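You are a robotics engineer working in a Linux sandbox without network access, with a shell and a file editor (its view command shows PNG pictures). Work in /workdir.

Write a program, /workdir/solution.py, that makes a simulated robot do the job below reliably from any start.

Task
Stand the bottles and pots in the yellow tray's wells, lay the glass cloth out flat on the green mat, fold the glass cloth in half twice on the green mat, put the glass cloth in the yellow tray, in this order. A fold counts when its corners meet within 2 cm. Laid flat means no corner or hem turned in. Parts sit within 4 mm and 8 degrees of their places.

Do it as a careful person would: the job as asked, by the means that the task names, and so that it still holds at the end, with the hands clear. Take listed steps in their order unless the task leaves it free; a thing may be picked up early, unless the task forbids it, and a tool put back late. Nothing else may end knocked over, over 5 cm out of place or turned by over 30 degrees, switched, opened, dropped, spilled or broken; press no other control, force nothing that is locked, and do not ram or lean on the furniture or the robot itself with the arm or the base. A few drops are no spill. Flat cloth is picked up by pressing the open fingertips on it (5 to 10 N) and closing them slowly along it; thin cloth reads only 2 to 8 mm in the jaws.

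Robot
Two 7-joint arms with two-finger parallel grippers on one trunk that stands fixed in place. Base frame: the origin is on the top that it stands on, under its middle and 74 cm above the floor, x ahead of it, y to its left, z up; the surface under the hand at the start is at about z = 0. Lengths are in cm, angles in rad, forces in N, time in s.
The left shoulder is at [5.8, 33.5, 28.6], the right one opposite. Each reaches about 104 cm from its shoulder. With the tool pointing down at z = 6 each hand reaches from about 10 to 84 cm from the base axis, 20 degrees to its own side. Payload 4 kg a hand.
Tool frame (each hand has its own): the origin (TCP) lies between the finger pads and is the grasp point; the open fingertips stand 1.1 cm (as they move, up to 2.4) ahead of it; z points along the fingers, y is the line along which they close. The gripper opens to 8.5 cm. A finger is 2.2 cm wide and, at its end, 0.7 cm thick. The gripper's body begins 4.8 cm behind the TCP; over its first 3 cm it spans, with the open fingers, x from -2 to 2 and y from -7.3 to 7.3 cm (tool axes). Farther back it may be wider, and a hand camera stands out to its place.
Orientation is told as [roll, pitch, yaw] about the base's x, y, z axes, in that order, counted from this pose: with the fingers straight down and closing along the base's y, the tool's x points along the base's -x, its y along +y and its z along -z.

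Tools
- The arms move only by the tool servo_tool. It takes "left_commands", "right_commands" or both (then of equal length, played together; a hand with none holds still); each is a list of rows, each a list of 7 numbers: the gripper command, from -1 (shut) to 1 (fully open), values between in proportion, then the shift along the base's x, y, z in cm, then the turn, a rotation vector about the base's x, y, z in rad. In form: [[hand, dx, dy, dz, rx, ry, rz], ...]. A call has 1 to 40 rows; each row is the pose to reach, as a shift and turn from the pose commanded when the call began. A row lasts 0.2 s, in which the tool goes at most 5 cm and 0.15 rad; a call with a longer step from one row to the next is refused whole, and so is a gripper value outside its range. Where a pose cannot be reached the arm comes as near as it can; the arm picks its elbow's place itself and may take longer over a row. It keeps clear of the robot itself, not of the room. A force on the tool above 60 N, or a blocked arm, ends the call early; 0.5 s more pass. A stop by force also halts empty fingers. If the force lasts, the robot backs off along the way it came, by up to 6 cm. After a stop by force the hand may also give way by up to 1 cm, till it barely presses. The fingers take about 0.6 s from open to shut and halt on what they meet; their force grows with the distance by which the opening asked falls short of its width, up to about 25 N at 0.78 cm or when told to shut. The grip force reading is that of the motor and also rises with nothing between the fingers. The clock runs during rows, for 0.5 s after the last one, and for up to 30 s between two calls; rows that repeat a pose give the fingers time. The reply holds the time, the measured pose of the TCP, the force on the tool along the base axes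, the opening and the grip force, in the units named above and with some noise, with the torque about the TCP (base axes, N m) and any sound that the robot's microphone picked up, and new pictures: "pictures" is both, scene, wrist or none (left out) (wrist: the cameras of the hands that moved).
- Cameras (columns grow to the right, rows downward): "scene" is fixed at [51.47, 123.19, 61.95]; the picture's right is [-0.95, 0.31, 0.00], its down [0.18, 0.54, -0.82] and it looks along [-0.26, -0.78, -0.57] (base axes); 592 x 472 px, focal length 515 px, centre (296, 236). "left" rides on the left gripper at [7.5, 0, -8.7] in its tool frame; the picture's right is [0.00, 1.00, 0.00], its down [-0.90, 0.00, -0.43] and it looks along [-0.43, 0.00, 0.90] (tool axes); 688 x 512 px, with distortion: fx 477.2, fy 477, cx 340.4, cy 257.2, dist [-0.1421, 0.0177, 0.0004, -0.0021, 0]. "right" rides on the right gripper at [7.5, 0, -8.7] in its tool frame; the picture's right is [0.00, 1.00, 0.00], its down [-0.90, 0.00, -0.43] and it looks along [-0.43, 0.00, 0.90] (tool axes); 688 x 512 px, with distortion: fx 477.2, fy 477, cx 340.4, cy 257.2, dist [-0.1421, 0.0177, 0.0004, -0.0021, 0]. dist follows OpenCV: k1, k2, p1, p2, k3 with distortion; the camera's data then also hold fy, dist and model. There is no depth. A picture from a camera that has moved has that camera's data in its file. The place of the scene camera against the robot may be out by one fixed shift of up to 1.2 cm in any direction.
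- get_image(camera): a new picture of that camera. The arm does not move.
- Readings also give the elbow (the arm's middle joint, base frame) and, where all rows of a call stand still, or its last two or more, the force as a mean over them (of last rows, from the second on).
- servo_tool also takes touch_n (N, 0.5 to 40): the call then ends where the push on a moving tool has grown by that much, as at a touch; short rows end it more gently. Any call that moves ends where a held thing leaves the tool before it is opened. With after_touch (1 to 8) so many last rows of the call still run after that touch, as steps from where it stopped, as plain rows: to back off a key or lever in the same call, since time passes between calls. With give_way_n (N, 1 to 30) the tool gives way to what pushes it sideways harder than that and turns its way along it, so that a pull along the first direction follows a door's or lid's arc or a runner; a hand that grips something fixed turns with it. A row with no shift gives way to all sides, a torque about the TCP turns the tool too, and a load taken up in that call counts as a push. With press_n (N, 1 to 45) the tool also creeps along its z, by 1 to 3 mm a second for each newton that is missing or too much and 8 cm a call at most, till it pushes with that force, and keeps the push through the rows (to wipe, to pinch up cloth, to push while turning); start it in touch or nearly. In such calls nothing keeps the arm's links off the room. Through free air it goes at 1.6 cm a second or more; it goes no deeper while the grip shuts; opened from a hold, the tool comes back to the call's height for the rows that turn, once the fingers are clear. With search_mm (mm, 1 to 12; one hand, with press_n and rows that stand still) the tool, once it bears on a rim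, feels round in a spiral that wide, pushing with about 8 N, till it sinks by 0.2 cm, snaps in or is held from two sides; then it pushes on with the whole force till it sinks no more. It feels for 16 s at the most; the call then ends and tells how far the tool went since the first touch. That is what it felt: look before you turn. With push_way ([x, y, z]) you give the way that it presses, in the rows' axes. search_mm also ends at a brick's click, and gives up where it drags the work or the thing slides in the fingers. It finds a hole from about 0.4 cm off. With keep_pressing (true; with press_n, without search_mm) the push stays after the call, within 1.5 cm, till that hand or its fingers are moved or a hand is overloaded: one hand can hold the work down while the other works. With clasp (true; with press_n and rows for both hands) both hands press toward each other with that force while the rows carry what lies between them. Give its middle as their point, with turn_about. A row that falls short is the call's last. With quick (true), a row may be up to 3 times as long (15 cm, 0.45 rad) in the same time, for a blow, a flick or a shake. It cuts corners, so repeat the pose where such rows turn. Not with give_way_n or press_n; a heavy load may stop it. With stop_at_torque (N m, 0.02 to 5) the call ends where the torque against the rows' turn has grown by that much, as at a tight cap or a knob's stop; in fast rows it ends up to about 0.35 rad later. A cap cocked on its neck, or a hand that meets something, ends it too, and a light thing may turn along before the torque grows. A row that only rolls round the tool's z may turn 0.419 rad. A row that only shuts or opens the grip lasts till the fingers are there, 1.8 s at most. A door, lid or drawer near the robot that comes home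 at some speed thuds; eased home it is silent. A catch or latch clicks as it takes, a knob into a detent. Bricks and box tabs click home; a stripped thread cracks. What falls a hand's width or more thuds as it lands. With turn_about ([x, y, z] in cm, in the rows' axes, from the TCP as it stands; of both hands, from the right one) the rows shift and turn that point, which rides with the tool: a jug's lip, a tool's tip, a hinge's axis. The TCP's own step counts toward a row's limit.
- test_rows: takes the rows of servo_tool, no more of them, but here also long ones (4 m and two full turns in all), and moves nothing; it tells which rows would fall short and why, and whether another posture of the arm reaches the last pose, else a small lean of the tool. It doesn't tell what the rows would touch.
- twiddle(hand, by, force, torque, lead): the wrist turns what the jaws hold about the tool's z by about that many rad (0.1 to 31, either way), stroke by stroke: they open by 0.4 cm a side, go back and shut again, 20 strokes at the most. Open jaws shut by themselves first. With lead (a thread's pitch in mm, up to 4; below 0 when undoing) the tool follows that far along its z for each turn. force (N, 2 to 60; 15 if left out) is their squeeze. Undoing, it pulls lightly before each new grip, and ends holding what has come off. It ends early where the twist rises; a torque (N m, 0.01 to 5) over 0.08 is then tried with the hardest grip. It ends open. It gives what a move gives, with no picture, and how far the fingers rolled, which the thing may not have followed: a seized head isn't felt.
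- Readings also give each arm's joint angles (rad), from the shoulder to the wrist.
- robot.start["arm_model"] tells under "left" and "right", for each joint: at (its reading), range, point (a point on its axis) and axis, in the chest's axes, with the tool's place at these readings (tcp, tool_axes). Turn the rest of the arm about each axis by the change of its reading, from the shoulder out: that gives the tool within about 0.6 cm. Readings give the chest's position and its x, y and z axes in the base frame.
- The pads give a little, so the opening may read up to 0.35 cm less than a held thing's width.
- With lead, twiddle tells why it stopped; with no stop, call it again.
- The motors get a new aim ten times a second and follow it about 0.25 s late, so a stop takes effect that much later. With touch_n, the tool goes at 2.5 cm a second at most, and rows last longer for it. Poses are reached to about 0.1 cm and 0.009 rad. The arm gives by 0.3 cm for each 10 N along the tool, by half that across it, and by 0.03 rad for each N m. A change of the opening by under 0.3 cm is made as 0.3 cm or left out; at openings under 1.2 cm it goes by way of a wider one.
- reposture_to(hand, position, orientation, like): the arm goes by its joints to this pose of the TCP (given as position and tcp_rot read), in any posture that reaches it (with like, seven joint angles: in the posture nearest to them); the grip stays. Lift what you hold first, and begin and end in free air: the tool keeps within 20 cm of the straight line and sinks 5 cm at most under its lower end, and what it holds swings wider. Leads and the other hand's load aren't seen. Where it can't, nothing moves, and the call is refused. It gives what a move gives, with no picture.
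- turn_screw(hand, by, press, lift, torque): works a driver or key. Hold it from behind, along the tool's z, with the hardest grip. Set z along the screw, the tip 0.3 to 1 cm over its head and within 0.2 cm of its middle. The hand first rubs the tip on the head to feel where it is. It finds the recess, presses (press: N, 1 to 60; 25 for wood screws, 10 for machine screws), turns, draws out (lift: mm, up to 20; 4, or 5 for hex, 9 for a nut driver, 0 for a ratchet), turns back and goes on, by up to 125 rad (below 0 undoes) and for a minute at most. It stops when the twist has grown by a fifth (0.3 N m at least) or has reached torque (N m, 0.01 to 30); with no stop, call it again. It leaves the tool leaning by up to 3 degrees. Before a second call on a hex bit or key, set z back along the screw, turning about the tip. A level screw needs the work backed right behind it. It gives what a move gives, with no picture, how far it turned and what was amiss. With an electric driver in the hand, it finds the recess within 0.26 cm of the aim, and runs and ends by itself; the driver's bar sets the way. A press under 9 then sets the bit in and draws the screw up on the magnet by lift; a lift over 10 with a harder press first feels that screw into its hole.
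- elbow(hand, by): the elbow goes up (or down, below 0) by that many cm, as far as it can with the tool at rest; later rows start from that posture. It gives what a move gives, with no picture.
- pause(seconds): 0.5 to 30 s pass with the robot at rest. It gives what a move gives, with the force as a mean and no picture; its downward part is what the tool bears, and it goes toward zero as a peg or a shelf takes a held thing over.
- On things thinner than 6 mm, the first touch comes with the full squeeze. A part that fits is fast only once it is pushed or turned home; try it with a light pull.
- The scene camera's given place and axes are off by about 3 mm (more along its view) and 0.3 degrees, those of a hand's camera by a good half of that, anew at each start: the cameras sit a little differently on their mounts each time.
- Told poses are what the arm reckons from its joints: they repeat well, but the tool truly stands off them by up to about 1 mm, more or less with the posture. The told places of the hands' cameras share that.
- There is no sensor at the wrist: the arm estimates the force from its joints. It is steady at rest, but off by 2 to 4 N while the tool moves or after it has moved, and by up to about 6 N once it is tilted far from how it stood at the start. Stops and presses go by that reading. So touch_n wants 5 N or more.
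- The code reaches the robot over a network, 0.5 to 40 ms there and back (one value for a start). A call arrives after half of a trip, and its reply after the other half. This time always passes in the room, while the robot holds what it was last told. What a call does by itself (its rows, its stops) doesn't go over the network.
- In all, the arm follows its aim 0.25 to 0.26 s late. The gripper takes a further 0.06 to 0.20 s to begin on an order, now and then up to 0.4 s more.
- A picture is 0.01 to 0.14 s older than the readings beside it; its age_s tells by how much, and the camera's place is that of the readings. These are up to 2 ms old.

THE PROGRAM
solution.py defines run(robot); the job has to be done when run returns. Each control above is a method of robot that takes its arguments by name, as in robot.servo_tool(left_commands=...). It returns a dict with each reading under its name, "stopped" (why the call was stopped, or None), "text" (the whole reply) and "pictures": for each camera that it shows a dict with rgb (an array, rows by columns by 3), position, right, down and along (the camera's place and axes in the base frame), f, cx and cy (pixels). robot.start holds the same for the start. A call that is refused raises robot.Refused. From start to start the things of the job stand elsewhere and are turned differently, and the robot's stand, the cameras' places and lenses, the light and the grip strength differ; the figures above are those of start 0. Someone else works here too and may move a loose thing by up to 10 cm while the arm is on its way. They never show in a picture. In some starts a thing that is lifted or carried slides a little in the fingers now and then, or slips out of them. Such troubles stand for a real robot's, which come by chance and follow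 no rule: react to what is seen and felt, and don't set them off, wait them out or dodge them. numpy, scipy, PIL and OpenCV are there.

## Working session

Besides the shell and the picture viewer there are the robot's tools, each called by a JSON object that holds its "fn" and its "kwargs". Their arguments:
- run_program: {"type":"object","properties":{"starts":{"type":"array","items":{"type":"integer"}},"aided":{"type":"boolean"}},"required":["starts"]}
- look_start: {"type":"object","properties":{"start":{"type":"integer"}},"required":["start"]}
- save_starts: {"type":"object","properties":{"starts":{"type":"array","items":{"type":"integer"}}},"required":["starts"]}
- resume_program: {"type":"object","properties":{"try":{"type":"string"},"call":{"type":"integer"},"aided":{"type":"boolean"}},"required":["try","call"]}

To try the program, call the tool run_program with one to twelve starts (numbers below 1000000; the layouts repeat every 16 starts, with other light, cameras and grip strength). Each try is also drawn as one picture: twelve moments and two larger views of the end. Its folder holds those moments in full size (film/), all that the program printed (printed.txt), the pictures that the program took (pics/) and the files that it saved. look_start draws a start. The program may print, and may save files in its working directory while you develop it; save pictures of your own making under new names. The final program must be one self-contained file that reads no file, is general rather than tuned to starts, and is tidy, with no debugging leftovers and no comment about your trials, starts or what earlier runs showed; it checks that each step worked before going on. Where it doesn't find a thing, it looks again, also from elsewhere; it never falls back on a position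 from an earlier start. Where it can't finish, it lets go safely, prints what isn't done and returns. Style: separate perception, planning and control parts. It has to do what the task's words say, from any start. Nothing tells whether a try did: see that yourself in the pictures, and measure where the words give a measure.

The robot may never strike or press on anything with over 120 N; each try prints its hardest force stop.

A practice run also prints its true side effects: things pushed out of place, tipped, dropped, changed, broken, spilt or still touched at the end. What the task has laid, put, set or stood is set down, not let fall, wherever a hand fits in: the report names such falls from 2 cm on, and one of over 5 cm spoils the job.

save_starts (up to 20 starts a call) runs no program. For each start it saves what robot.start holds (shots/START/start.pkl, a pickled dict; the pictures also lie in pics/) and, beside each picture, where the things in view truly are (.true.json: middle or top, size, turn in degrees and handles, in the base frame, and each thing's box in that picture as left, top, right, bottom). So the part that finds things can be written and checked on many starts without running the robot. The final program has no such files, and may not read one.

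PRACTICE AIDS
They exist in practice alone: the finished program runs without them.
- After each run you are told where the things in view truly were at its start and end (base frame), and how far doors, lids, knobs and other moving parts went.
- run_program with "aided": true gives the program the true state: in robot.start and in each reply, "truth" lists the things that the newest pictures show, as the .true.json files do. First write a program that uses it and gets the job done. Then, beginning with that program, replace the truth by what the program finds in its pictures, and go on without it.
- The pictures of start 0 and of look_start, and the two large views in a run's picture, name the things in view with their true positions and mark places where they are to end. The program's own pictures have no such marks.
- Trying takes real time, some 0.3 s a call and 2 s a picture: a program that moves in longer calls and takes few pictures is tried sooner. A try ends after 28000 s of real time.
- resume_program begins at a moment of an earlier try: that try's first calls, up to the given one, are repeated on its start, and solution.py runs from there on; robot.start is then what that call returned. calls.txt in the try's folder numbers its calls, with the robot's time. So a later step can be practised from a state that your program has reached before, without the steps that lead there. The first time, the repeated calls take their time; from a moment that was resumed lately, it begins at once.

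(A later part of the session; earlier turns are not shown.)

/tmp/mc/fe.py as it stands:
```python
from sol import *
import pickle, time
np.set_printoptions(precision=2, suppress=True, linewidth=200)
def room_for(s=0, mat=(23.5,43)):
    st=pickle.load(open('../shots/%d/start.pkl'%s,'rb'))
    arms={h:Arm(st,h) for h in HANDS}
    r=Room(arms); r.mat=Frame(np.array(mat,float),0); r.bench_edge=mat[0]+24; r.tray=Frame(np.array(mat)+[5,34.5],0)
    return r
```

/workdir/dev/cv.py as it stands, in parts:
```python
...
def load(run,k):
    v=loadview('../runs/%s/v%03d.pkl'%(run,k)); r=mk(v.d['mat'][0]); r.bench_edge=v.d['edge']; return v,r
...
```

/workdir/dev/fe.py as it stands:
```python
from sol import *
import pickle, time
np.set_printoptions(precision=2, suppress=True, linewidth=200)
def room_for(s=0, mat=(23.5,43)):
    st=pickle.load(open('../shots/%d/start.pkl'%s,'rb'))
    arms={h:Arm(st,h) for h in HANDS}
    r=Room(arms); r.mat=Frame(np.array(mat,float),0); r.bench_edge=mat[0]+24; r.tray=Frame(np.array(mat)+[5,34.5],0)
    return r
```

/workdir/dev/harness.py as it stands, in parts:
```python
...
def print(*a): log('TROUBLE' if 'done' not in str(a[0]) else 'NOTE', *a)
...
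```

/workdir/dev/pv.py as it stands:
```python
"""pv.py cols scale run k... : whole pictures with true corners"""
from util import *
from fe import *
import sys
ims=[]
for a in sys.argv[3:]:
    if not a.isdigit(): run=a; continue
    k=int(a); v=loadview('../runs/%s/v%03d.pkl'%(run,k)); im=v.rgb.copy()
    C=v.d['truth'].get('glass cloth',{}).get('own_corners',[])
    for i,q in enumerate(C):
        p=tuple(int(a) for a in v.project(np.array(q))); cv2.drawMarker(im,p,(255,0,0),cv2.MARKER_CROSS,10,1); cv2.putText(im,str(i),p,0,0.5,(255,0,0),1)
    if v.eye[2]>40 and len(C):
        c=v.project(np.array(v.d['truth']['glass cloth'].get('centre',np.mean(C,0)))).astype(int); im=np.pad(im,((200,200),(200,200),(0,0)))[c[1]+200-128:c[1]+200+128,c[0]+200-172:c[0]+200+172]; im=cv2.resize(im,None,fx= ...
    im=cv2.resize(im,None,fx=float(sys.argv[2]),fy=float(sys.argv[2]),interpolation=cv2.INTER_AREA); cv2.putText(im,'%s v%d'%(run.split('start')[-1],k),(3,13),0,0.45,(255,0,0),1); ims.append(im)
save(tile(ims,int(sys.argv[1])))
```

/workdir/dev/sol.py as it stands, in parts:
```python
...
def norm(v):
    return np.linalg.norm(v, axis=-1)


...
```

```bash
cd /workdir; cat src/10_head* src/30_perception*
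```

```text
"""Packs the hull repair kit.

The bottles and pots go into the yellow tray's wells; the glass cloth is spread on the green mat,
folded in half twice and laid in the tray.

Parts: the kit's measures, geometry, perception, planning, control, and the job that joins them.
Lengths are in cm, angles in rad, places in the robot's base frame. A pose is (position, axes).
"""
from collections import namedtuple
from contextlib import suppress
from dataclasses import dataclass
from itertools import permutations, product

import cv2
import numpy as np
from scipy.ndimage import gaussian_filter1d
from scipy.optimize import least_squares
from scipy.spatial.distance import cdist
from scipy.spatial.transform import Rotation

# ======================================================================================
# The kit and the hands
# ======================================================================================

HANDS = ('left', 'right')
OPEN = 8.5
FINGER_HALF_WIDTH = 1.1
FINGER_END = 0.7
CAMERA_MOUNT = np.array([7.5, 0.0, -8.7])
CAMERA_PITCH = np.arctan2(0.43, 0.903)

MAT_SIDE = 41.6
MAT_TOP = 0.3
CLOTH_SIDE = 31.2
FOLDED_SIZES = ((31.5, 31.5), (15.8, 31.7), (15.9, 16.0))   # of the outline, by the number of folds

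# The wall stands so far behind the mat's middle, and the instruction board leans back before it.
WALL_BEHIND_MAT = 43.0
BOARD_WIDTH, BOARD_HEIGHT, BOARD_SLOPE = 42.0, 26.5, 0.94

# The tray's own x runs from its wells toward its recess.
TRAY_SIZE = np.array([28.8, 21.6])
TRAY_TOP = 2.4
TRAY_FLOOR = 0.4
RECESS_AT = np.array([3.6, 0.0])
RECESS_SIDE = 19.6


@dataclass(frozen=True)
class Container:
    name: str
    radius: float        # of the body
    shoulder: float      # height at which the body ends
    cap_radius: float
    height: float
    grip_height: float   # where the pads take it
    grip_width: float
    hue: tuple           # log(red / green) and log(blue / green) of the body, less those of white
    well_at: tuple       # in the tray's own frame
    well_radius: float


CONTAINERS = (
    Container('resin bottle', 2.1, 6.0, 1.3, 8.2, 4.4, 4.2, (0.74, -1.13), (-10.8, -7.9), 2.25),
    Container('hardener bottle', 1.3, 4.8, 0.9, 6.5, 3.6, 2.6, (1.38, -0.32), (-10.8, -3.0), 1.45),
    Container('pigment pot', 1.6, 3.1, 1.7, 4.1, 3.6, 3.4, (0.52, 0.8), (-10.8, 1.5), 1.75),
    Container('gel coat pot', 2.5, 3.6, 2.6, 4.7, 3.9, 5.2, (-0.45, 0.68), (-10.8, 7.3), 2.65),
)


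class Trouble(Exception):
    """A step did not work out; the caller looks again and tries anew."""


# ======================================================================================
# Perception
# ======================================================================================

# Colours are told as log(red / green) and log(blue / green), less those of the mat.
CLOTH_HUE = np.array([0.30, 0.17])
WOOD_HUE = np.array([0.44, -0.04])
USUAL_MAT_COLOUR = np.array([-0.28, -0.22, 4.75])


# Where the middle of the instruction board's foot may be, in the mat's frame.
BOARD_PLACES = [Frame(np.array([x, y]), yaw)
                for x in np.arange(-31, -20, 0.7) for y in np.arange(-14, 16) for yaw in np.arange(-2, 3) * 0.05]


class Grid:
    """A raster over the bench: rows run along x, columns along y."""

    def __init__(self, low, high, step):
        self.origin, self.step = np.array(low, float), step
        self.xy = np.stack(np.meshgrid(*[np.arange(a, b, step) for a, b in zip(low, high)], indexing='ij'), -1)

    @classmethod
    def around(cls, centre, reach, step):
        return cls(np.asarray(centre) - reach, np.asarray(centre) + reach, step)

    def to_xy(self, pixel):
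        return self.origin + np.asarray(pixel, float)[..., ::-1] * self.step

    def to_pixel(self, xy):
        return ((np.asarray(xy, float)[..., :2] - self.origin) / self.step)[..., ::-1]

    def disc(self, radius):
        n = 2 * int(round(radius / self.step)) + 1
        return cv2.getStructuringElement(cv2.MORPH_ELLIPSE, (n, n))

    def value_at(self, image, xy):
        col, row = np.moveaxis(np.round(self.to_pixel(xy)).astype(int), -1, 0)
        return image[np.clip(row, 0, image.shape[0] - 1), np.clip(col, 0, image.shape[1] - 1)]


def remounted(eye, axes, error):
    """A camera's place and axes after a shift and a turn on its mount, both in the picture's axes."""
    return eye + error[:3] @ axes, Rotation.from_rotvec(error[3:6]).as_matrix() @ axes


class View:
    """One picture with its camera. It keeps track of the pixels that the robot itself hides."""

    def __init__(self, picture, mount_error=np.zeros(6)):
        self.rgb = np.ascontiguousarray(picture['rgb'], np.uint8)
        axes = nearest_rotation(np.array([picture[k] for k in ('right', 'down', 'along')], float))
        self.eye, self.axes = remounted(np.array(picture['position'], float), axes, mount_error)
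        self.focal = np.array([picture['f'], picture.get('fy', picture['f'])], float)
        self.centre = np.array([picture['cx'], picture['cy']], float)
        self.dist = np.array(picture.get('dist', np.zeros(5)), float)
        self.clear = np.ones(self.rgb.shape[:2], np.uint8)
        logs = np.log(cv2.GaussianBlur(self.rgb.astype(np.float32), (0, 0), 0.7) + 4)
        self.colour = np.dstack([logs[..., 0] - logs[..., 1], logs[..., 2] - logs[..., 1], logs[..., 1]])

    def project(self, points):
        c = (np.asarray(points, float) - self.eye) @ self.axes.T
        x, y = np.moveaxis(c[..., :2] / np.maximum(c[..., 2:], 1e-3), -1, 0)
        r2 = np.minimum(x * x + y * y, 1.6)
        k1, k2, p1, p2, k3 = self.dist[:5]
        scale = 1 + r2 * (k1 + r2 * (k2 + r2 * k3))
        bent = np.stack([x * scale + 2 * p1 * x * y + p2 * (r2 + 2 * x * x),
                         y * scale + 2 * p2 * x * y + p1 * (r2 + 2 * y * y)], -1)
        return np.clip(bent * self.focal + self.centre, -5000, 5000)

    def lift(self, xy, z_from, z_to):
        """Where the line of sight through a point at one height passes another height."""
        return self.eye[:2] + (xy - self.eye[:2]) * (self.eye[2] - z_to) / (self.eye[2] - z_from)

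    def top_map(self, grid, z):
        """Hues and brightness on the level plane at z, and which cells of it are seen."""
        pixel = self.project(np.dstack([grid.xy, np.full(grid.xy.shape[:2], z)])).astype(np.float32)
        colour = cv2.remap(self.colour, pixel, None, cv2.INTER_LINEAR, borderMode=cv2.BORDER_REPLICATE)
        return colour, cv2.remap(self.clear, pixel, None, cv2.INTER_NEAREST) > 0

    def hide(self, balls, depth=np.inf):
        """Marks as unseen what lies behind those balls (rows of x, y, z, radius) that are nearer than depth."""
        ring = np.linspace(0, 2 * np.pi, 12, endpoint=False)[:, None]
        for *centre, radius in balls:
            sight = centre - self.eye
            distance = norm(sight)
            if sight @ self.axes[2] < 0.4 * distance or not 1.3 * radius < distance < depth + radius:
                continue
            across = unit(np.cross(sight, self.axes[1]))
            spokes = np.cos(ring) * across + np.sin(ring) * np.cross(sight / distance, across)
            rim = centre + 1.04 * radius / np.sqrt(1 - (radius / distance) ** 2) * spokes
            cv2.fillConvexPoly(self.clear, cv2.convexHull(np.round(self.project(rim)).astype(np.int32)), 0)

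    def green_colour(self):
        """The mat's colour in this picture, if enough of it shows."""
        green = (self.clear > 0) & (self.colour[..., 0] < -0.15) & (self.colour[..., 1] < -0.04)
        return np.median(self.colour[green], axis=0) if green.mean() > 0.03 else None

    def balance(self, mat_colour):
        """Takes the camera's colour cast out; what is blown out counts as white."""
        self.colour = (self.colour - mat_colour).astype(np.float32)
        self.colour[self.rgb[..., 1] > 247, :2] = CLOTH_HUE


def is_green(colour):
    return norm(colour[..., :2]) < 0.17


def is_yellow(colour):
    return (colour[..., 1] < -0.33) & (np.abs(colour[..., 0] - 0.48) < 0.2)


def woodiness(colour):
    """0 for the hue of white things, 1 for the hue of the bench."""
    span = WOOD_HUE - CLOTH_HUE
    return (colour[..., :2] - CLOTH_HUE) @ span / (span @ span)


def is_white(colour):
    return (norm(colour[..., :2] - CLOTH_HUE) < 0.16) & (colour[..., 2] > -0.7)


def is_wood(colour):
    return norm(colour[..., :2] - WOOD_HUE) < 0.13


def largest_patch(mask):
    count, labels, stats, _ = cv2.connectedComponentsWithStats(mask.astype(np.uint8))
    return labels == 1 + np.argmax(stats[1:, cv2.CC_STAT_AREA]) if count > 1 else mask


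def border_of(patch, seen, grid):
    """Points on a patch's outer border, and whether each has a free view on both sides."""
    contour = max(cv2.findContours(patch.astype(np.uint8), cv2.RETR_EXTERNAL, cv2.CHAIN_APPROX_NONE)[0], key=len)
    points = grid.to_xy(contour[:, 0])
    free = cv2.erode(seen.astype(np.uint8), grid.disc(0.5), borderValue=0)
    return points, grid.value_at(free, points) > 0


def find_rectangle(member, seen, grid, size, levels=(lambda xy: xy,)):
    """The frame of a rectangle of known size that a partly hidden patch fills, or None. For a thing
    with height, the levels take the patch's border to its foot and to its top."""
    patch = largest_patch(cv2.morphologyEx((member & seen).astype(np.uint8), cv2.MORPH_OPEN, grid.disc(0.25)))
    if patch.sum() * grid.step ** 2 < 0.25 * size[0] * size[1]:
        return None
    points, free = border_of(patch, seen, grid)
    votes = cv2.resize(np.where(patch, 1.0, -1.0 * seen).astype(np.float32), None, fx=0.25, fy=0.25,
                       interpolation=cv2.INTER_AREA)
    window = Grid.around((0, 0), norm(size) / 2, 4 * grid.step)
    best = (-np.inf, None)
    for yaw in np.arange(-np.pi / 2, np.pi / 2, 0.05):
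        inside = box_distance(Frame(np.zeros(2), yaw).to_local(window.xy), size / 2) < 0
        _, score, _, where = cv2.minMaxLoc(cv2.filter2D(votes, -1, inside.astype(np.float32),
                                                        borderType=cv2.BORDER_CONSTANT))
        best = max(best, (score, (*grid.to_xy(4 * np.array(where) + 1.5), yaw)), key=lambda item: item[0])

    def misfit(v):
        return np.min([box_distance(Frame(v[:2], v[2]).to_local(level(points[free])), size / 2) for level in levels], 0)

    if free.sum() * grid.step < size[1]:
        return None
    fit = least_squares(misfit, best[1], loss='cauchy', f_scale=0.25, x_scale=[1, 1, 0.05])
    return Frame(fit.x[:2], fit.x[2]) if np.mean(np.abs(fit.fun) < 0.5) > 0.5 else None


def find_mat(view):
    grid = Grid.around(view.eye[:2] - [15, 0], np.array([45, 55]), 0.2)
    colour, seen = view.top_map(grid, MAT_TOP)
    mat = find_rectangle(is_green(colour), seen, grid, np.array([MAT_SIDE, MAT_SIDE]))
    return mat and Frame(mat.origin, wrap(4 * mat.yaw) / 4)


def find_bench_edge(view, mat):
    """The x at which the bench ends beyond the mat."""
    grid = Grid(mat.origin + [MAT_SIDE / 2 + 0.5, -15], mat.origin + [MAT_SIDE / 2 + 15, 15], 0.1)
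    colour, seen = view.top_map(grid, 0.0)
    hue = np.median(colour[..., :2], axis=1)
    off_bench = (norm(hue - np.median(hue[3:15], axis=0)) > 0.07) | (seen.mean(1) < 0.5)
    off_bench[:10] = False
    return grid.xy[np.argmax(off_bench) if off_bench.any() else -1, 0, 0]


def board_votes(view, mat):
    """How well the picture agrees with each of BOARD_PLACES: the face pale, the bench round it bare."""
    local = Grid((-2.75, -BOARD_WIDTH / 2 - 3.5), (2, BOARD_WIDTH / 2 + 4), 1.0).xy.reshape(-1, 2)
    on_face = (local[:, 0] < 0) & (np.abs(local[:, 1]) < BOARD_WIDTH / 2)
    spots = np.array([mat.to_base(place.to_base(local)) for place in BOARD_PLACES])
    heights = np.broadcast_to(np.where(on_face, -local[:, 0] * np.tan(BOARD_SLOPE), 0), spots.shape[:2])
    pale = np.pad(np.where(is_wood(view.colour) | is_green(view.colour), -1, is_white(view.colour)) * view.clear.astype(int), 1)
    pixel = np.clip(np.round(view.project(np.dstack([spots, heights]))).astype(int) + 1, 0, np.array(pale.shape[::-1]) - 1)
    return pale[pixel[..., 1], pixel[..., 0]] @ np.where(on_face, 1, -1)


def circle_scores(view, grid, z, radius, bright):
    """How clearly (0 to 1) a level circle, bright or dark, shows round each cell. Of a bright
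    one, a cap, the rim away from the camera counts most."""
    colour, seen = view.top_map(grid, z)
    shade = colour[..., 2] + colour[..., 1].clip(max=CLOTH_HUE[1]) if bright else -colour[..., 2]
    slope = np.stack(np.gradient(cv2.GaussianBlur(shade.astype(np.float32), (0, 0), max(0.04 / grid.step, 0.6)), grid.step), -1)
    slope *= (seen / (norm(slope) + 1.0))[..., None]
    reach = int((radius + 0.2) / grid.step) + 1
    offset = np.stack(np.mgrid[-reach:reach + 1, -reach:reach + 1], -1) * grid.step
    outward = offset / (norm(offset)[..., None] + 1e-9)
    weight = np.exp(-0.5 * ((norm(offset) - radius) / max(0.05, 0.6 * grid.step)) ** 2)
    if bright:
        weight *= np.where(outward @ unit(grid.xy.mean((0, 1)) - view.eye[:2]) > -0.35, 1.0, 0.15)
    kernel = (-weight[..., None] * outward / weight.sum()).astype(np.float32)
    return sum(cv2.filter2D(slope[..., k].astype(np.float32), -1, kernel[..., k], borderType=cv2.BORDER_CONSTANT)
               for k in (0, 1))


def find_circle(view, guess, z, radius, bright, search):
    """The centre of a clear circle near the guess, or None."""
    grid = Grid.around(guess, radius + search + 0.3, 0.03)
    score = np.where(norm(grid.xy - guess) > search, -1, circle_scores(view, grid, z, radius, bright))
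    peak = np.unravel_index(np.argmax(score), score.shape)
    if score[peak] < 0.36 or norm(grid.xy[peak] - guess) > search - 0.05:
        return None
    near = np.maximum(score - 0.93 * score[peak], 0) * (norm(grid.xy - grid.xy[peak]) < 0.2)
    return (grid.xy * near[..., None]).sum((0, 1)) / near.sum()


def find_well(view, kind, guess, search=1.2):
    return find_circle(view, guess, TRAY_TOP - 0.05, kind.well_radius, False, search)


def find_cap(view, kind, guess, floor=0.0, search=1.2):
    centre = find_circle(view, guess, floor + kind.height - 0.05, kind.cap_radius - 0.03, True, search)
    if centre is None:
        return None
    colour, seen = view.top_map(Grid.around(centre, 0.55 * kind.cap_radius, 0.1), floor + kind.height)
    return centre if seen.mean() > 0.3 and is_white(colour)[seen].mean() > 0.8 else None


def find_tray(view):
    """The tray's frame; of the two ways round, that in which its recess shows where it should."""
    grid = Grid.around(view.eye[:2] - [15, 0], np.array([40, 45]), 0.15)
    colour, seen = view.top_map(grid, TRAY_TOP)
    yellow = cv2.morphologyEx(is_yellow(colour).astype(np.uint8), cv2.MORPH_CLOSE, grid.disc(0.6)) > 0
    if yellow.any():
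        hull = cv2.convexHull(cv2.findNonZero(largest_patch(yellow).astype(np.uint8)))
        covered = cv2.dilate(is_white(colour).astype(np.uint8), grid.disc(0.6))
        yellow |= cv2.fillConvexPoly(np.zeros_like(covered), hull, 1) & covered > 0
    tray = find_rectangle(yellow, seen, grid, TRAY_SIZE, (lambda xy: xy, lambda xy: view.lift(xy, TRAY_TOP, 0.1)))
    if tray is None or grid.value_at(seen, tray.to_base(Grid.around((0, 0), TRAY_SIZE / 2, 1.0).xy)).mean() < 0.75:
        return None

    def unevenness(frame):
        spots = frame.to_base([(-10.8, y) for y in np.arange(-9.5, 9.5, 0.15)])
        values = grid.value_at(colour, spots)[grid.value_at(seen, spots)]
        return norm(np.diff(values[::3], axis=0)).mean() if len(values) > 20 else 0.03

    return max(tray, Frame(tray.origin, wrap(tray.yaw + np.pi)), key=unevenness)


def is_body(colour, kind):
    hue, want = colour[..., :2] - CLOTH_HUE, np.array(kind.hue)
    along = hue @ unit(want)
    return (along > 0.2 * norm(want) + 0.42 * (want[1] < 0)) & (np.abs(cross2(hue, unit(want))) < 0.08 + 0.22 * along)


def body_share(view, kind, xy):
    """How much of the side that a container at xy turns to the camera has that container's colour."""
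    angles, heights = np.meshgrid(heading(view.eye[:2] - xy) + np.linspace(-1, 1, 15), np.linspace(0.3, kind.shoulder, 24))
    side = np.dstack([xy[0] + kind.radius * np.cos(angles), xy[1] + kind.radius * np.sin(angles), heights])
    colour = cv2.remap(view.colour, view.project(side).astype(np.float32), None, cv2.INTER_LINEAR)
    return is_body(colour, kind).mean()


def find_standing(view, kind, on_bench, cloth):
    """Where a container stands: a white cap of its size over a body of its colour."""
    grid = Grid.around(view.eye[:2] - [18, 0], np.array([34, 42]), 0.12)
    colour, seen = view.top_map(grid, kind.height)
    disc = grid.disc(0.75 * kind.cap_radius).astype(np.float32)
    white = cv2.filter2D((is_white(colour) & seen).astype(np.float32), -1, disc / disc.sum())
    score = circle_scores(view, grid, kind.height, kind.cap_radius, True) * ((white > 0.85) & on_bench(grid.xy))
    for _ in range(6):
        peak = np.unravel_index(np.argmax(score), score.shape)
        if score[peak] < 0.3:
            break
        xy = find_cap(view, kind, grid.xy[peak], search=0.6)
        if xy is not None and not (cloth and cloth.distance(xy) < -2) and body_share(view, kind, xy) > (0.1 if kind.hue[1] < 0 else 0.03):
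            return xy
        score[norm(grid.xy - grid.xy[peak]) < 2 * kind.cap_radius] = 0
    return None


def find_bare_spots(view, near, on_bench):
    """Spots with a hand's breadth of bare mat or bare bench round them, the nearest first."""
    grid = Grid.around(near, 27.0, 0.5)
    colour, seen = view.top_map(grid, MAT_TOP)
    seen &= on_bench(grid.xy)
    bare = sum(cv2.erode(cv2.medianBlur((kind & seen).astype(np.uint8), 3), grid.disc(4.5), borderValue=0)
               for kind in (is_green(colour), is_wood(colour)))
    return sorted(grid.xy[::6, ::6][bare[::6, ::6] > 0], key=lambda spot: norm(spot - near))


def mount_error_from(views, tray):
    """How a hand camera sits on its mount, from views of the wells from far and from opposite sides
    near by, and the tray's frame that goes with it. None if the wells don't show."""
    sightings = [(view, kind, find_well(view, kind, tray.to_base(kind.well_at), 1.5))
                 for view in views for kind in CONTAINERS]
    sightings = [s for s in sightings if s[2] is not None]
    if min(sum(s[0] is view for s in sightings) for view in views) < 2:
        return None

    def misfit(v):
        frame, errors = Frame(v[6:8], v[8]), [0.1 * v[:3], 4 * v[3:6]]
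        for view, kind, centre in sightings:
            eye, axes = remounted(view.eye, view.axes, v)
            sight = view.axes @ (at(centre, TRAY_TOP) - view.eye) @ axes
            seen = eye[:2] + sight[:2] * (TRAY_TOP - eye[2]) / sight[2]
            errors.append((seen - frame.to_base(kind.well_at)) * 25 / norm(sight))
        return np.concatenate(errors)

    fit = least_squares(misfit, np.r_[np.zeros(6), tray.origin, tray.yaw], loss='soft_l1', f_scale=0.05, x_scale='jac')
    return (fit.x[:6], Frame(fit.x[6:8], fit.x[8])) if np.abs(fit.fun[6:]).mean() < 0.08 else None
```

```bash
cd /workdir/dev; python3 pv.py 2 1 070_start56 10 11 ; sed -n 34,48p ../runs/070_start56/calls.txt; cat ../runs/070_start56/printed.txt | tail -20 | cut -c1-300; cat ../src/40_planning*
```

```text
34 66.9 s servo_tool
35 70.0 s servo_tool
36 71.5 s servo_tool
37 72.8 s servo_tool
38 79.9 s servo_tool
39 81.3 s servo_tool
40 81.3 s get_image
41 82.5 s servo_tool
42 83.5 s servo_tool
43 91.5 s servo_tool
44 97.0 s servo_tool
45 98.7 s servo_tool
46 100.0 s servo_tool
47 101.6 s servo_tool
48 102.5 s servo_tool
# ======================================================================================
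# Planning: the arms, the room, and ways through it
# ======================================================================================

SAFE_HEIGHT = 20.0


def fill_box(low, high, radius):
    """Balls (rows of x, y, z, radius) that fill a box."""
    ticks = [np.linspace(a + radius, b - radius, max(1, int(np.ceil((b - a) / radius)) - 1)) for a, b in zip(low, high)]
    centres = np.stack(np.meshgrid(*ticks), -1).reshape(-1, 3)
    return np.c_[centres, np.full(len(centres), radius)]


def fill_rod(a, b, radius):
    centres = np.linspace(a, b, int(norm(np.subtract(b, a)) / 2.5) + 2)
    return np.c_[centres, np.full(len(centres), radius)]


def placed(balls, pose):
    return np.c_[pose[0] + balls[:, :3] @ pose[1].T, balls[:, 3]]


def gap_between(some, others):
    return (cdist(some[:, :3], others[:, :3]) - some[:, 3:] - others[:, 3]).min()


def finger_balls(opening):
    """The fingers and their links, in the tool frame."""
    inner, tip = opening / 2, fingertip_reach(opening)
    one = np.vstack([fill_box((-1.15, inner - 0.05, tip - 4.0), (1.15, inner + 0.85, tip + 0.05), 0.45),
                     fill_box((-1.0, inner + 0.2, tip - 4.0), (1.0, inner + 1.6, tip - 1.6), 0.7),
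                     fill_box((-1.9, inner - 0.2, tip - 6.4), (1.9, inner + 2.8, tip - 3.9), 0.9)])
    return np.vstack([one, one * [1, -1, 1, 1]])


HAND_BODY = np.vstack([fill_box((-2, -7.3, -9.0), (2, 7.3, -4.8), 1.5),
                       fill_box((3, -2.4, -12.5), (10.2, 2.4, -7.0), 1.5),
                       fill_box((3, -4.8, -20.0), (10.2, 4.8, -14.5), 2.0),
                       fill_box((-7, -2.5, -12.5), (-3, 2.5, -8.0), 1.5),
                       fill_rod((0, 0, -11.5), (0, 0, -31.0), 4.7)])


def hand_balls(pose, opening):
    return placed(np.vstack([finger_balls(opening), HAND_BODY]), pose)


class Arm:
    """The kinematics of one arm."""

    def __init__(self, start, hand):
        model = start['arm_model'][hand]
        chest, origin = np.array(start['chest axes'], float).T, np.array(start['chest position'], float)
        self.low, self.high = np.array(model['range']).T + [[0.03], [-0.03]]
        self.points = np.array(model['point']) @ chest.T + origin
        self.pivots = np.array([unit(a) for a in model['axis']]) @ chest.T
        self.tool = (chest @ model['tcp'] + origin, nearest_rotation(chest @ np.array(model['tool_axes']).T))
        self.tool, self.points, self.pivots = self.forward(-np.array(model['at']))
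        self.base = self.points[0, :2]

    def forward(self, joints):
        """The tool's pose, and a point on each joint's axis with that axis."""
        axes, shift = np.eye(3), np.zeros(3)
        points, pivots = np.zeros((7, 3)), np.zeros((7, 3))
        for i, step in enumerate(Rotation.from_rotvec(self.pivots * np.asarray(joints)[:, None]).as_matrix()):
            points[i], pivots[i] = axes @ self.points[i] + shift, axes @ self.pivots[i]
            axes = axes @ step
            shift = points[i] - axes @ self.points[i]
        return (axes @ self.tool[0] + shift, axes @ self.tool[1]), points, pivots

    def follow(self, pose, joints):
        """The joints with which the arm, moving as little as it can, comes to the pose, or None."""
        joints = np.array(joints, float)
        for _ in range(15):
            (position, axes), points, pivots = self.forward(joints)
            error = np.r_[(pose[0] - position) / 30, turn_between(axes, pose[1])]
            if norm(error) < 2e-3:
                return joints if np.all((self.low < joints) & (joints < self.high)) else None
            jacobian = np.vstack([np.cross(pivots, position - points).T / 30, pivots.T])
            step = jacobian.T @ np.linalg.solve(jacobian @ jacobian.T + 1e-3 * np.eye(6), error)
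            joints = joints + step * min(1, 0.4 / np.abs(step).max())
        return None

    def posture(self, pose):
        """The joints that reach the pose with the elbow at its highest, or None."""
        upper, lower = norm(self.points[3] - self.points[1]), norm(self.points[5] - self.points[3])
        span = pose[0] - pose[1][:, 2] * norm(self.tool[0] - self.points[5]) - at(self.base, self.points[1, 2])
        bend = (span @ span - upper ** 2 - lower ** 2) / (2 * upper * lower)
        if not np.cos(self.high[3]) < bend < 0.97:
            return None
        elbow = np.arccos(bend)
        shoulder = np.arctan2(norm(span[:2]), span[2]) - np.arctan2(lower * np.sin(elbow), upper + lower * bend)
        joints = np.array([heading(span) * np.sign(self.pivots[0, 2]), shoulder, 0, elbow, 0, 0, 0])
        (_, axes), _, pivots = self.forward(joints)
        wrist = nearest_rotation(np.column_stack([np.cross(pivots[5], pivots[4]), pivots[5], pivots[4]]))
        a, b, c = Rotation.from_matrix(wrist.T @ pose[1] @ axes.T @ wrist).as_euler('ZYZ')
        if abs(a) > np.pi / 2:
            a, b, c = wrap(a + np.pi), -b, wrap(c + np.pi)
        joints[4:] = a, b, c * np.sign(pivots[6] @ pivots[4])
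        if np.any(joints < self.low) or np.any(joints > self.high):
            return None
        return self.follow(pose, joints)

    def column_balls(self):
        return fill_rod(at(self.base, 1.0), at(self.base, self.points[1, 2]), 4.9)

    def link_balls(self, joints):
        points = self.forward(joints)[1]
        return np.vstack([fill_rod(points[1], points[3], 5.6), fill_rod(points[3], points[5], 5.2)])

    def balls(self, joints, opening):
        return np.vstack([self.link_balls(joints), hand_balls(self.forward(joints)[0], opening)])


class Room:
    """What is known of the bench and the things on it, as room to keep clear of."""

    def __init__(self, arms):
        self.arms = arms
        self.mat = None
        self.bench_edge = None
        self.board_votes = np.zeros(len(BOARD_PLACES))
        self.tray = None
        self.cloth = None
        self.standing = {}   # container: (x, y, z) of its foot
        self.tried_holds = []   # (place, hold) of each attempt to take a container
        self.parking = {hand: (at(arms[hand].base + out, 30), hand_axes(np.pi)) for hand, out in zip(HANDS, ([34, 22], [32, -12]))}
        self.parked = {hand: arms[hand].posture(pose) for hand, pose in self.parking.items()}

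    def surface(self, xy):
        return MAT_TOP if np.abs(self.mat.to_local(xy)).max() < MAT_SIDE / 2 else 0.0

    def well_foot(self, kind):
        return at(self.tray.to_base(kind.well_at), TRAY_FLOOR)

    def fixed_distance(self, p):
        """Distance from the camera pole between the arms, and from the wall and the instruction
        board behind the mat."""
        pole = segment_distance(p, (0, 0, 8), (-13, 0, 75)) - 2.2
        foot = np.maximum(segment_distance(p[..., :2], (-0.5, 0), (-10, 0)) - 5.8, p[..., 2] - 11)
        if self.mat is None:
            return np.minimum(pole, foot)
        local, z = self.mat.to_local(p), p[..., 2]
        ahead, aside = np.moveaxis(BOARD_PLACES[np.argmax(self.board_votes)].to_local(local), -1, 0)
        board = np.maximum.reduce([(ahead - 0.5) * np.sin(BOARD_SLOPE) + z * np.cos(BOARD_SLOPE),
                                   np.abs(aside) - BOARD_WIDTH / 2 - 1, z - BOARD_HEIGHT])
        return np.minimum.reduce([pole, foot, board, local[..., 0] + WALL_BEHIND_MAT])

    def on_bench(self, xy):
        free = self.fixed_distance(np.concatenate([xy, np.zeros_like(xy[..., :1])], -1)) > 0
        if self.tray is not None:
            free &= box_distance(self.tray.to_local(xy), TRAY_SIZE / 2) > 0
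        return free & (xy[..., 0] < self.bench_edge)

    def cloth_ground(self, xy):
        ahead, aside = np.moveaxis(self.mat.to_local(xy), -1, 0)
        return (xy[..., 0] < self.bench_edge - 0.3) & (ahead > -MAT_SIDE / 2) & (aside < 52) & (norm(xy) > 7)

    def clearance(self, balls, skip=None):
        p, gaps = balls[:, :3], []
        if self.tray is not None:
            local = self.tray.to_local(p)
            gaps.append(np.maximum(box_distance(np.c_[local, p[:, 2]], np.r_[TRAY_SIZE / 2, TRAY_TOP - 0.6]),
                                   -box_distance(local - RECESS_AT, RECESS_SIDE / 2)))
        for kind, foot in self.standing.items():
            if kind is not skip:
                off = norm(p[:, :2] - foot[:2])
                for radius, top in ((kind.radius, kind.shoulder + 0.4), (kind.cap_radius, kind.height)):
                    gaps.append(box_distance(np.c_[off, p[:, 2] - foot[2]], (radius, top)))
        return float((np.minimum.reduce(gaps + [self.fixed_distance(p)]) - balls[:, 3]).min())

    def hand_clearance(self, pose, opening, skip=None):
        """The gap between a hand and the room, the arms' columns included."""
        balls = hand_balls(pose, opening)
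        columns = [(segment_distance(balls[:, :3], at(arm.base), at(arm.base, arm.points[1, 2])) - balls[:, 3]).min() - 6.0
                   for arm in self.arms.values()]
        return min(self.clearance(balls, skip), *columns)

    def swing_is_clear(self, hand, start, end, other_arm):
        """Whether the straight way between two postures keeps well off everything."""
        for joints in np.linspace(start, end, 3 + int(np.abs(end - start).max() / 0.15))[1:-1]:
            balls = self.arms[hand].balls(joints, OPEN)
            if self.clearance(balls) < 1.5 or (balls[:, 2] - balls[:, 3]).min() < 9 or gap_between(balls, other_arm) < 0:
                return False
        return True

    def postures_along(self, hand, poses, joints):
        """The joints at each pose in turn, or None where the arm cannot follow with its links clear."""
        arm, postures = self.arms[hand], []
        for pose in poses:
            joints = None if joints is None else arm.follow(pose, joints)
            if joints is None or abs(joints[2]) > 1.0 or self.clearance(arm.link_balls(joints)) < 2:
                return None
            postures.append(joints)
        return postures

    def can_follow(self, hand, poses):
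        return self.postures_along(hand, poses, self.arms[hand].posture(poses[0])) is not None

    def arms_apart(self, postures, opening):
        return gap_between(*(self.arms[hand].balls(postures[hand], opening) for hand in HANDS))


def between(start, end, step=3.0, step_turn=0.25):
    """Poses along the straight way from one pose to another, the first left out."""
    count = max(1, int(np.ceil(max(norm(end[0] - start[0]) / step, norm(turn_between(start[1], end[1])) / step_turn))))
    return [blend(start, end, share) for share in np.arange(1, count + 1) / count]


def through(poses):
    """Poses close together along the straight ways through the given ones."""
    return poses[:1] + [pose for leg in zip(poses, poses[1:]) for pose in between(*leg, 5.0)]


def raised(pose, by):
    return pose[0] + by * UP, pose[1]


def shifted(pose, by):
    return pose[0] + at(by), pose[1]


def backed(pose, by):
    return pose[0] - by * pose[1][:, 2], pose[1]


def at_safe_height(pose):
    return raised(pose, max(0.0, SAFE_HEIGHT - pose[0][2]))


def wrist_twist(arm, xy, yaw):
    """A hand's yaw, counted from the middle of the wrist's range at that place."""
    return wrap(yaw - heading(xy - arm.base) - np.pi)


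# ======================================================================================
# Planning: bottles and pots
# ======================================================================================

Hold = namedtuple('Hold', 'yaw lean')


def holding_pose(kind, foot, hold):
    """The tool's pose when it holds a container that stands at foot."""
    axes = hand_axes(hold.yaw, hold.lean)
    ahead = fingertip_reach(kind.grip_width) - 1.25 + 0.9 * abs(np.sin(hold.lean))
    return foot + kind.grip_height * UP - ahead * axes[:, 2], axes


def best_hold(room, hand, kind, foot, lean, opening, enough):
    """The roomiest hold with that lean on a container at foot, with its cost, or None. One that has
    been tried there again and again counts for less."""
    arm, found = room.arms[hand], []
    for yaw in room.tray.yaw + np.arange(24) * np.pi / 12:
        twist, pose = abs(wrist_twist(arm, foot[:2], yaw)), holding_pose(kind, foot, Hold(yaw, lean))
        if twist < 2.5 and arm.posture(pose) is not None:
            gap = min(room.hand_clearance(backed(pose, by), opening, kind) for by in (0, 2, 5, 11))
            if gap > 0.13 * enough:
                repeats = sum(norm(xy - foot[:2]) < 2 and old.lean == lean and abs(wrap(old.yaw - yaw)) < 0.4 for xy, old in room.tried_holds)
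                found.append((2 * max(0, enough - gap) + 0.3 * twist + 1.5 * max(0, repeats - 1), Hold(yaw, lean)))
    for cost, hold in sorted(found):
        pose = holding_pose(kind, foot, hold)
        over = backed(pose, 11)
        if room.can_follow(hand, between(at_safe_height(over), over) + between(over, raised(pose, -0.5))):
            return cost, hold
    return None


def plan_holds(room, hand, kind, foot, goal):
    """How to take a container, and how to hold it at its goal: (take, put, opening) or None."""
    plans = []
    for lean in (0.0, -0.25, 0.25, -0.45, 0.45, -0.6, -0.8):
        put = best_hold(room, hand, kind, goal, lean, kind.grip_width + 1.2, 0.8)
        for spare in (3.0, 1.6):
            opening = min(OPEN, kind.grip_width + spare)
            take = put and best_hold(room, hand, kind, foot, lean, opening, 2.0)
            if take and plan_carry(room, hand, kind, foot, take[1], goal, put[1]):
                plans.append((take[0] + put[0] + 4 * abs(lean) + 0.3 * (3 - spare), take[1], put[1], opening))
                if take[0] < 0.8:
                    break
        if plans and min(plans)[0] < 1.3 + 4 * abs(lean):
            break
    return min(plans)[1:] if plans else None


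def carrying_height(room, kind, xy, hold):
    """The least height at which a held container passes a place with room to spare, or else the roomiest
    one; and the room that it lacks there."""
    over_cloth = room.cloth is not None and room.cloth.distance(xy) < 3 + kind.radius
    lacks = {}
    for z in np.arange(7.5 if over_cloth else 1.5, 16):
        foot = at(xy, z)
        load = np.c_[np.linspace(foot, foot + kind.height * UP, 4) + kind.radius * UP, np.full(4, kind.radius)]
        load[0] = (*(foot + 0.6 * kind.radius * UP), 1.2 * kind.radius)
        lacks[z] = max(0.4 - room.clearance(load, kind), 1.0 - room.hand_clearance(holding_pose(kind, foot, hold), kind.grip_width, kind))
        if lacks[z] < 0:
            break
    return min(lacks.items(), key=lambda item: item[1] + 0.03 * item[0] * (item[1] > 0))


def plan_carry(room, hand, kind, start, take, goal, put):
    """Poses that take an upright container round the arm's column, no higher than the things on the
    way ask for. They end where the camera sees the goal beside the container."""
    arm, end = room.arms[hand], goal + at(direction(put.yaw) * (kind.radius + 1.0), 4.5)
    (near, far), angles = [norm(p[:2] - arm.base) for p in (start, end)], [heading(p[:2] - arm.base) for p in (start, end)]
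    twists = wrist_twist(arm, start[:2], take.yaw), wrist_twist(arm, end[:2], put.yaw)
    shares = np.linspace(0, 1, int(max(abs(angles[1] - angles[0]) * 35 + abs(far - near), 14 * abs(twists[1] - twists[0])) / 2.5) + 3)
    headings = angles[0] + shares * (angles[1] - angles[0])
    holds = [Hold(yaw, take.lean) for yaw in headings + np.pi + twists[0] + shares * (twists[1] - twists[0])]
    for bulge in (0, 6, 12, -6, -12, 20):
        spots = arm.base + (direction(headings) * (near + shares * (far - near) + bulge * np.abs(np.sin(np.pi * shares)) ** 0.7)).T
        heights, lacks = zip(*(carrying_height(room, kind, xy, hold) for xy, hold in zip(spots, holds)))
        if max(lacks) > 0.75:
            continue
        heights = [max(z - 1.5 * max(0, abs(i - k) - 1) for k, z in enumerate(heights)) for i in range(len(shares))]
        heights[-1] = max(heights[-1], end[2])
        poses = [holding_pose(kind, at(xy, z), hold) for xy, z, hold in zip(spots, heights, holds)]
        postures = room.postures_along(hand, poses, arm.posture(poses[0]))
        if postures and all(room.arms_apart({**room.parked, hand: joints}, kind.grip_width) > 3 for joints in postures[::2]):
            return poses
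    return None
```

View /tmp/m.png

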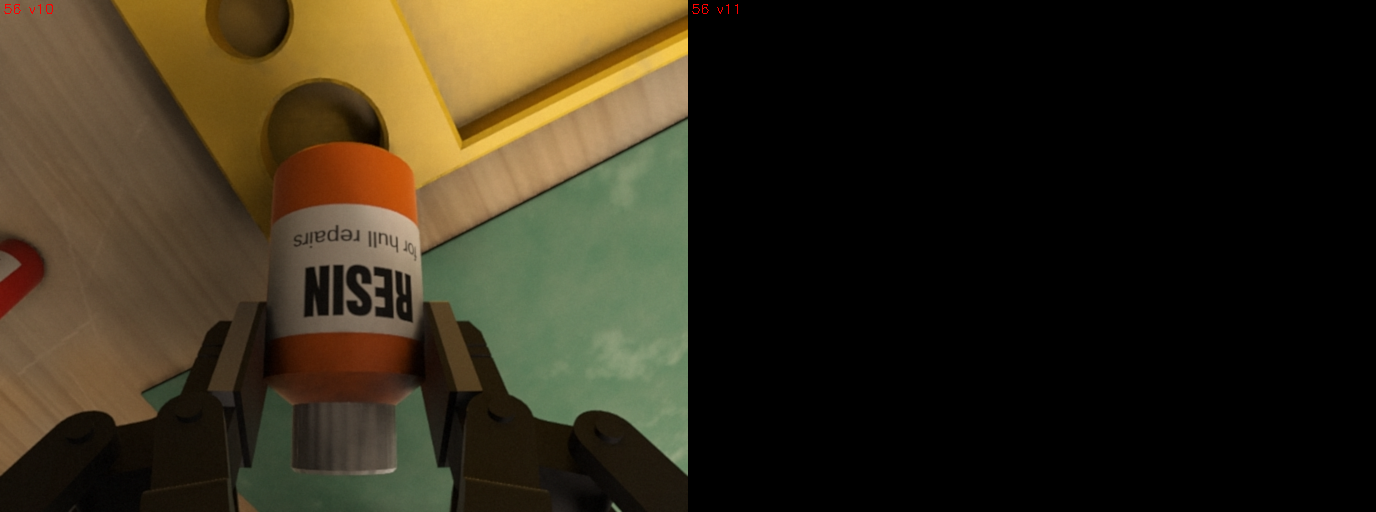

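```bash
cd /workdir/dev; cat > /tmp/sl.py <<'E'
import pickle,glob,os,re,numpy as np
W={'resin bottle':(4.2,4.1),'hardener bottle':(2.6,3.25),'pigment pot':(3.4,2.05),'gel coat pot':(5.2,2.35)}
for run in sorted(glob.glob('../runs/0[5-7]*_start*')):
    out=[]
    for f in sorted(glob.glob(run+'/v0[0-3]*.pkl')):
        d=pickle.load(open(f,'rb'))
        o=d['openings']['left']; p,A=d['poses']['left']
        if d['hand']!='left' or p[2]>16: continue
        for n,(w,h) in W.items():
            t=d['truth'].get(n)
            if t and abs(o-w+0.1)<0.25 and np.linalg.norm(np.array(t['centre'][:2])-p[:2])<3:
                rel=(np.array(t['centre'])-p)@A
                out.append('%s%s[%.1f %.1f %.1f t%s]'%(os.path.basename(f)[1:4],n[0],*rel,t.get('tilt')))
    if out: print(run[8:],' '.join(out))
E
python3 /tmp/sl.py | tail -75
```

```text
052_start0 009r[0.2 -0.0 1.5 t0] 013h[-0.0 -0.0 1.4 t0] 017p[0.3 0.0 2.8 t0] 021g[0.1 0.0 2.2 t0]
052_start11 009r[0.7 0.1 1.5 t0] 014h[0.2 0.0 1.6 t0] 018p[-0.1 -0.0 2.6 t1] 023g[0.2 0.0 2.2 t0]
052_start3 012h[0.1 -0.0 1.3 t0] 016p[0.3 -0.1 2.8 t0] 021g[0.1 -0.1 2.3 t0] 025r[0.2 -0.1 1.4 t0]
052_start4 009r[0.1 -0.0 1.2 t1] 013h[-0.1 -0.0 1.5 t0] 017p[0.4 -0.0 2.8 t0] 024g[0.1 0.0 2.3 t0]
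052_start5 009r[0.2 -0.1 1.4 t0] 013h[0.0 -0.0 1.6 t1] 017p[0.5 -0.0 2.7 t0] 022g[-0.3 0.1 2.2 t0]
052_start6 009r[0.0 0.1 1.4 t0] 013h[-0.0 0.1 1.4 t0] 017p[-0.1 0.1 2.7 t0] 021g[-0.1 0.1 2.3 t0]
053_start1 009r[-0.3 0.0 2.5 t0] 015h[0.1 0.0 1.4 t0] 019p[-0.2 0.0 2.4 t0] 023g[-0.0 -0.0 2.3 t0] 027r[-0.1 -0.0 1.2 t0]
053_start12 009r[0.0 0.0 1.6 t0] 013h[0.1 -0.0 1.4 t0] 017p[0.3 0.0 2.8 t0] 021g[0.2 0.0 2.3 t0]
053_start2 009r[-0.2 0.0 1.2 t0] 013h[0.2 -0.1 1.4 t0] 017p[0.3 0.0 2.8 t0] 021g[0.2 -0.1 2.2 t0]
053_start3 009r[0.4 -0.1 1.5 t0] 013h[0.0 -0.0 1.4 t0] 017p[0.5 -0.0 2.8 t0] 023g[0.0 -0.0 2.3 t0]
053_start4 009r[0.1 -0.0 1.1 t1] 013h[-0.1 0.0 1.4 t1] 020g[0.2 0.0 2.3 t0] 025p[0.7 -0.0 2.8 t0]
053_start6 009r[0.0 0.1 1.4 t0] 013h[-0.0 0.1 1.5 t1] 017p[-0.1 0.0 2.6 t0] 021g[-0.1 0.2 2.4 t0]
053_start7 009r[-0.1 -0.0 1.6 t0] 013h[0.1 -0.0 1.5 t0] 017p[0.3 -0.1 2.7 t0] 021g[0.1 0.0 2.3 t0]
053_start9 009r[-0.0 -0.0 1.2 t0] 013h[0.1 0.0 1.4 t0] 018p[0.1 0.0 2.6 t0] 022g[-0.0 0.1 2.3 t0]
054_start0 009r[0.2 0.1 1.5 t0] 013h[0.1 0.0 1.4 t0] 017p[0.2 -0.0 2.8 t0] 022g[-0.0 0.0 2.3 t0]
054_start1 009r[-0.3 -0.0 2.5 t0] 015h[0.1 -0.0 1.5 t0] 022g[0.1 -0.0 2.4 t0] 026r[0.0 0.0 1.2 t0] 031p[-0.2 -0.0 2.6 t0]
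054_start10 009r[0.5 -0.1 1.7 t0] 013h[0.2 0.0 1.4 t0] 017p[0.7 -0.0 2.8 t0] 021g[0.2 0.1 2.3 t0]
054_start11 009r[0.5 0.0 1.5 t0] 014h[0.1 0.0 1.4 t0] 018p[-0.0 -0.0 2.6 t0] 027g[0.0 0.0 2.3 t0]
054_start2 009r[-0.1 -0.0 1.2 t0] 013h[0.2 -0.1 1.4 t0] 018p[0.4 -0.0 2.8 t0] 022g[0.1 -0.1 2.4 t0]
054_start3 009r[0.2 -0.1 1.6 t0] 013h[0.1 -0.1 1.4 t0] 017p[0.4 -0.0 2.7 t0] 022g[-0.0 -0.1 2.3 t0]
054_start4 009r[0.1 0.0 1.2 t1] 014h[0.2 0.0 1.5 t0] 018p[0.3 -0.0 2.7 t0] 022g[0.1 -0.0 2.3 t0]
054_start5 009r[0.2 0.0 1.3 t0] 013h[-0.1 0.0 1.5 t0] 017p[0.5 0.0 2.7 t0] 021g[-0.2 0.1 2.2 t0]
054_start6 009r[0.1 0.1 1.4 t0] 013h[0.0 0.1 1.3 t0] 017p[-0.1 0.0 2.5 t0] 021g[-0.1 0.1 2.3 t0]
054_start7 009r[0.0 -0.0 1.5 t0] 013h[0.1 -0.0 1.4 t0] 017p[0.4 -0.1 2.7 t0] 021g[0.2 -0.1 2.4 t0]
054_start8 009r[-0.1 -0.0 1.1 t0] 013h[0.2 0.0 1.4 t0] 017p[-0.0 -0.1 2.6 t0] 024g[0.2 -0.0 2.3 t0]
054_start9 009r[-0.0 0.0 1.3 t0] 013h[0.1 0.0 1.5 t0] 017p[0.1 -0.1 2.5 t0] 024g[0.0 0.1 2.3 t0]
063_start14 009r[0.1 0.0 2.7 t0] 015h[-0.2 0.1 1.4 t0] 019p[-0.1 -0.0 2.7 t0] 023g[-0.0 0.1 2.3 t0] 027r[0.0 0.0 1.2 t0]
063_start16 009r[0.3 0.1 1.6 t0] 013h[0.2 0.0 1.5 t0] 017p[0.6 0.1 2.8 t0] 021g[-0.0 0.1 2.3 t0]
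063_start17 009r[-0.1 -0.0 1.3 t0] 013h[0.1 0.0 1.4 t0] 017p[-0.1 -0.0 2.6 t0] 021g[-0.0 -0.0 2.3 t0]
063_start19 009r[0.0 0.0 1.6 t0] 013h[0.2 -0.1 1.4 t0] 017p[0.3 0.1 2.7 t1] 022g[0.1 -0.0 2.3 t0]
063_start20 009r[0.2 -0.0 1.3 t1] 013h[-0.0 0.0 1.4 t1] 017p[0.4 -0.0 2.8 t0] 021g[0.1 0.0 2.3 t0]
063_start21 009r[0.3 -0.0 1.4 t0] 013h[0.3 -0.0 1.7 t0] 020g[0.2 0.0 2.2 t0] 024p[0.1 -0.1 2.6 t0]
063_start24 009r[0.1 0.0 1.2 t0] 013h[-0.0 0.1 1.4 t0] 017p[-0.0 0.0 2.5 t0] 021g[-0.2 0.0 2.2 t0]
063_start26 009r[0.3 -0.1 1.4 t0] 013h[-0.0 0.1 1.4 t0] 017p[0.8 -0.0 2.7 t1] 021g[0.0 -0.0 2.3 t0]
063_start27 009r[0.8 -0.0 1.3 t1] 014h[0.2 0.0 1.4 t0] 018p[-0.0 -0.1 2.5 t0] 023g[0.2 -0.0 2.3 t0]
063_start28 009r[-0.0 -0.1 1.2 t0] 013h[-0.1 -0.0 1.4 t0] 017p[0.3 -0.0 2.7 t0] 021g[-0.1 -0.0 2.2 t0]
063_start29 009r[-0.2 -0.0 1.8 t0] 013h[0.1 0.0 1.5 t0] 017p[0.5 0.0 2.9 t0] 021g[-0.1 0.0 2.3 t0]
063_start31 009r[0.0 0.0 1.2 t0] 013h[0.1 -0.0 1.4 t0] 017p[1.0 -0.1 2.6 t0] 022g[0.1 -0.1 2.4 t0]
068_start32 013h[0.3 -0.0 1.6 t0] 017p[0.6 0.0 3.0 t1] 021g[0.1 0.1 2.3 t0]
068_start33 010r[0.1 -0.0 1.1 t0] 014h[-0.1 -0.0 1.4 t0] 018p[0.1 -0.0 2.5 t0] 022g[-0.2 -0.1 2.3 t0]
068_start34 010r[0.1 0.0 1.2 t0] 014h[0.1 -0.1 1.4 t0] 018p[0.5 0.0 2.7 t0] 022g[0.1 -0.0 2.3 t0]
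068_start35 010r[0.3 0.0 1.5 t0] 014h[0.0 0.1 1.4 t0] 018p[0.5 0.1 2.6 t0] 022g[0.0 0.0 2.3 t0]
068_start36 010r[-0.0 0.1 1.2 t1] 014h[-0.1 0.0 1.5 t1] 018p[0.2 0.0 2.8 t0] 022g[0.2 0.1 2.3 t0]
068_start37 010r[0.2 0.1 1.4 t0] 014h[-0.0 0.0 2.0 t0] 021g[-0.1 0.0 2.2 t0] 025p[0.2 -0.0 2.6 t0]
068_start38 010r[0.0 -0.0 1.5 t0] 014h[-0.0 0.0 1.5 t0] 018p[-0.1 -0.0 2.7 t0] 023g[-0.1 -0.0 2.4 t0]
068_start39 010r[0.2 0.0 1.4 t0] 014h[0.1 0.0 1.4 t0] 018p[0.5 0.0 2.7 t1] 022g[-0.1 0.1 2.4 t0]
068_start40 010r[-0.1 -0.0 1.3 t0] 014h[-0.0 0.1 1.5 t0] 018p[-0.1 0.0 2.5 t0] 022g[0.0 0.1 2.2 t0]
068_start41 010r[0.1 0.0 1.2 t0] 014h[-0.1 -0.0 1.4 t0] 018p[-0.0 0.0 2.5 t0] 022g[-0.3 -0.0 2.3 t0]
068_start42 010r[0.3 -0.0 1.6 t0] 014h[0.1 -0.0 1.4 t0] 019p[1.0 0.0 3.2 t2] 023g[-0.1 0.1 2.3 t0]
068_start43 010r[0.7 0.0 1.3 t0] 015h[-0.1 0.1 1.4 t0] 019p[0.0 0.1 2.6 t0] 023g[0.1 0.1 2.3 t0]
070_start44 013h[0.0 -0.0 1.7 t0] 017p[0.3 -0.0 2.8 t1] 021g[-0.1 -0.1 2.3 t0] 025r[-0.0 -0.0 1.2 t0]
070_start45 010r[-0.1 -0.0 1.2 t0] 014h[-0.1 0.1 1.6 t0] 019p[0.6 0.0 2.8 t0] 023g[-0.2 0.0 2.3 t0]
070_start46 010r[0.1 0.0 1.4 t0] 014h[0.1 0.0 1.4 t0] 018p[-0.0 -0.0 2.6 t1] 022g[0.2 0.0 2.3 t0]
070_start47 010r[0.0 -0.1 1.2 t0] 014h[-0.0 -0.0 1.5 t0] 018p[0.9 -0.1 2.8 t0] 022g[-0.1 -0.0 2.4 t0]
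070_start48 010r[0.2 0.0 1.6 t0] 014h[0.1 0.0 1.7 t0] 018p[0.3 0.0 2.8 t0] 022g[-0.0 0.0 2.2 t0]
070_start49 010r[-0.1 -0.0 1.2 t0] 014h[0.1 -0.0 1.5 t0] 018p[-0.1 -0.0 2.6 t0] 022g[0.1 -0.0 2.3 t0]
070_start50 010r[0.0 -0.0 1.2 t0] 014h[0.0 -0.1 1.4 t0] 023g[0.0 -0.1 2.3 t0] 027p[0.5 -0.0 2.7 t0]
070_start51 010r[0.2 -0.1 1.5 t0] 014h[0.0 -0.0 1.4 t0] 018p[0.5 0.0 2.7 t0] 025g[-0.1 0.1 2.3 t0]
070_start52 010r[0.0 0.0 1.3 t1] 014h[-0.1 0.0 1.4 t0] 018p[0.3 -0.0 2.7 t0] 022g[-0.0 -0.0 2.3 t0]
070_start53 010r[0.2 0.0 1.4 t0] 014h[-0.0 0.1 1.4 t0] 019p[0.4 0.0 2.8 t0] 026g[-0.0 0.0 2.3 t0]
070_start56 010r[0.4 0.0 2.5 t43] 023g[0.1 0.0 2.3 t0] 033p[0.0 -0.0 3.5 t0]
070_start58 010r[0.0 0.0 1.6 t0] 014h[-0.1 -0.0 1.5 t0] 018p[0.7 -0.0 2.9 t0] 023g[-0.2 0.0 2.3 t0]
```

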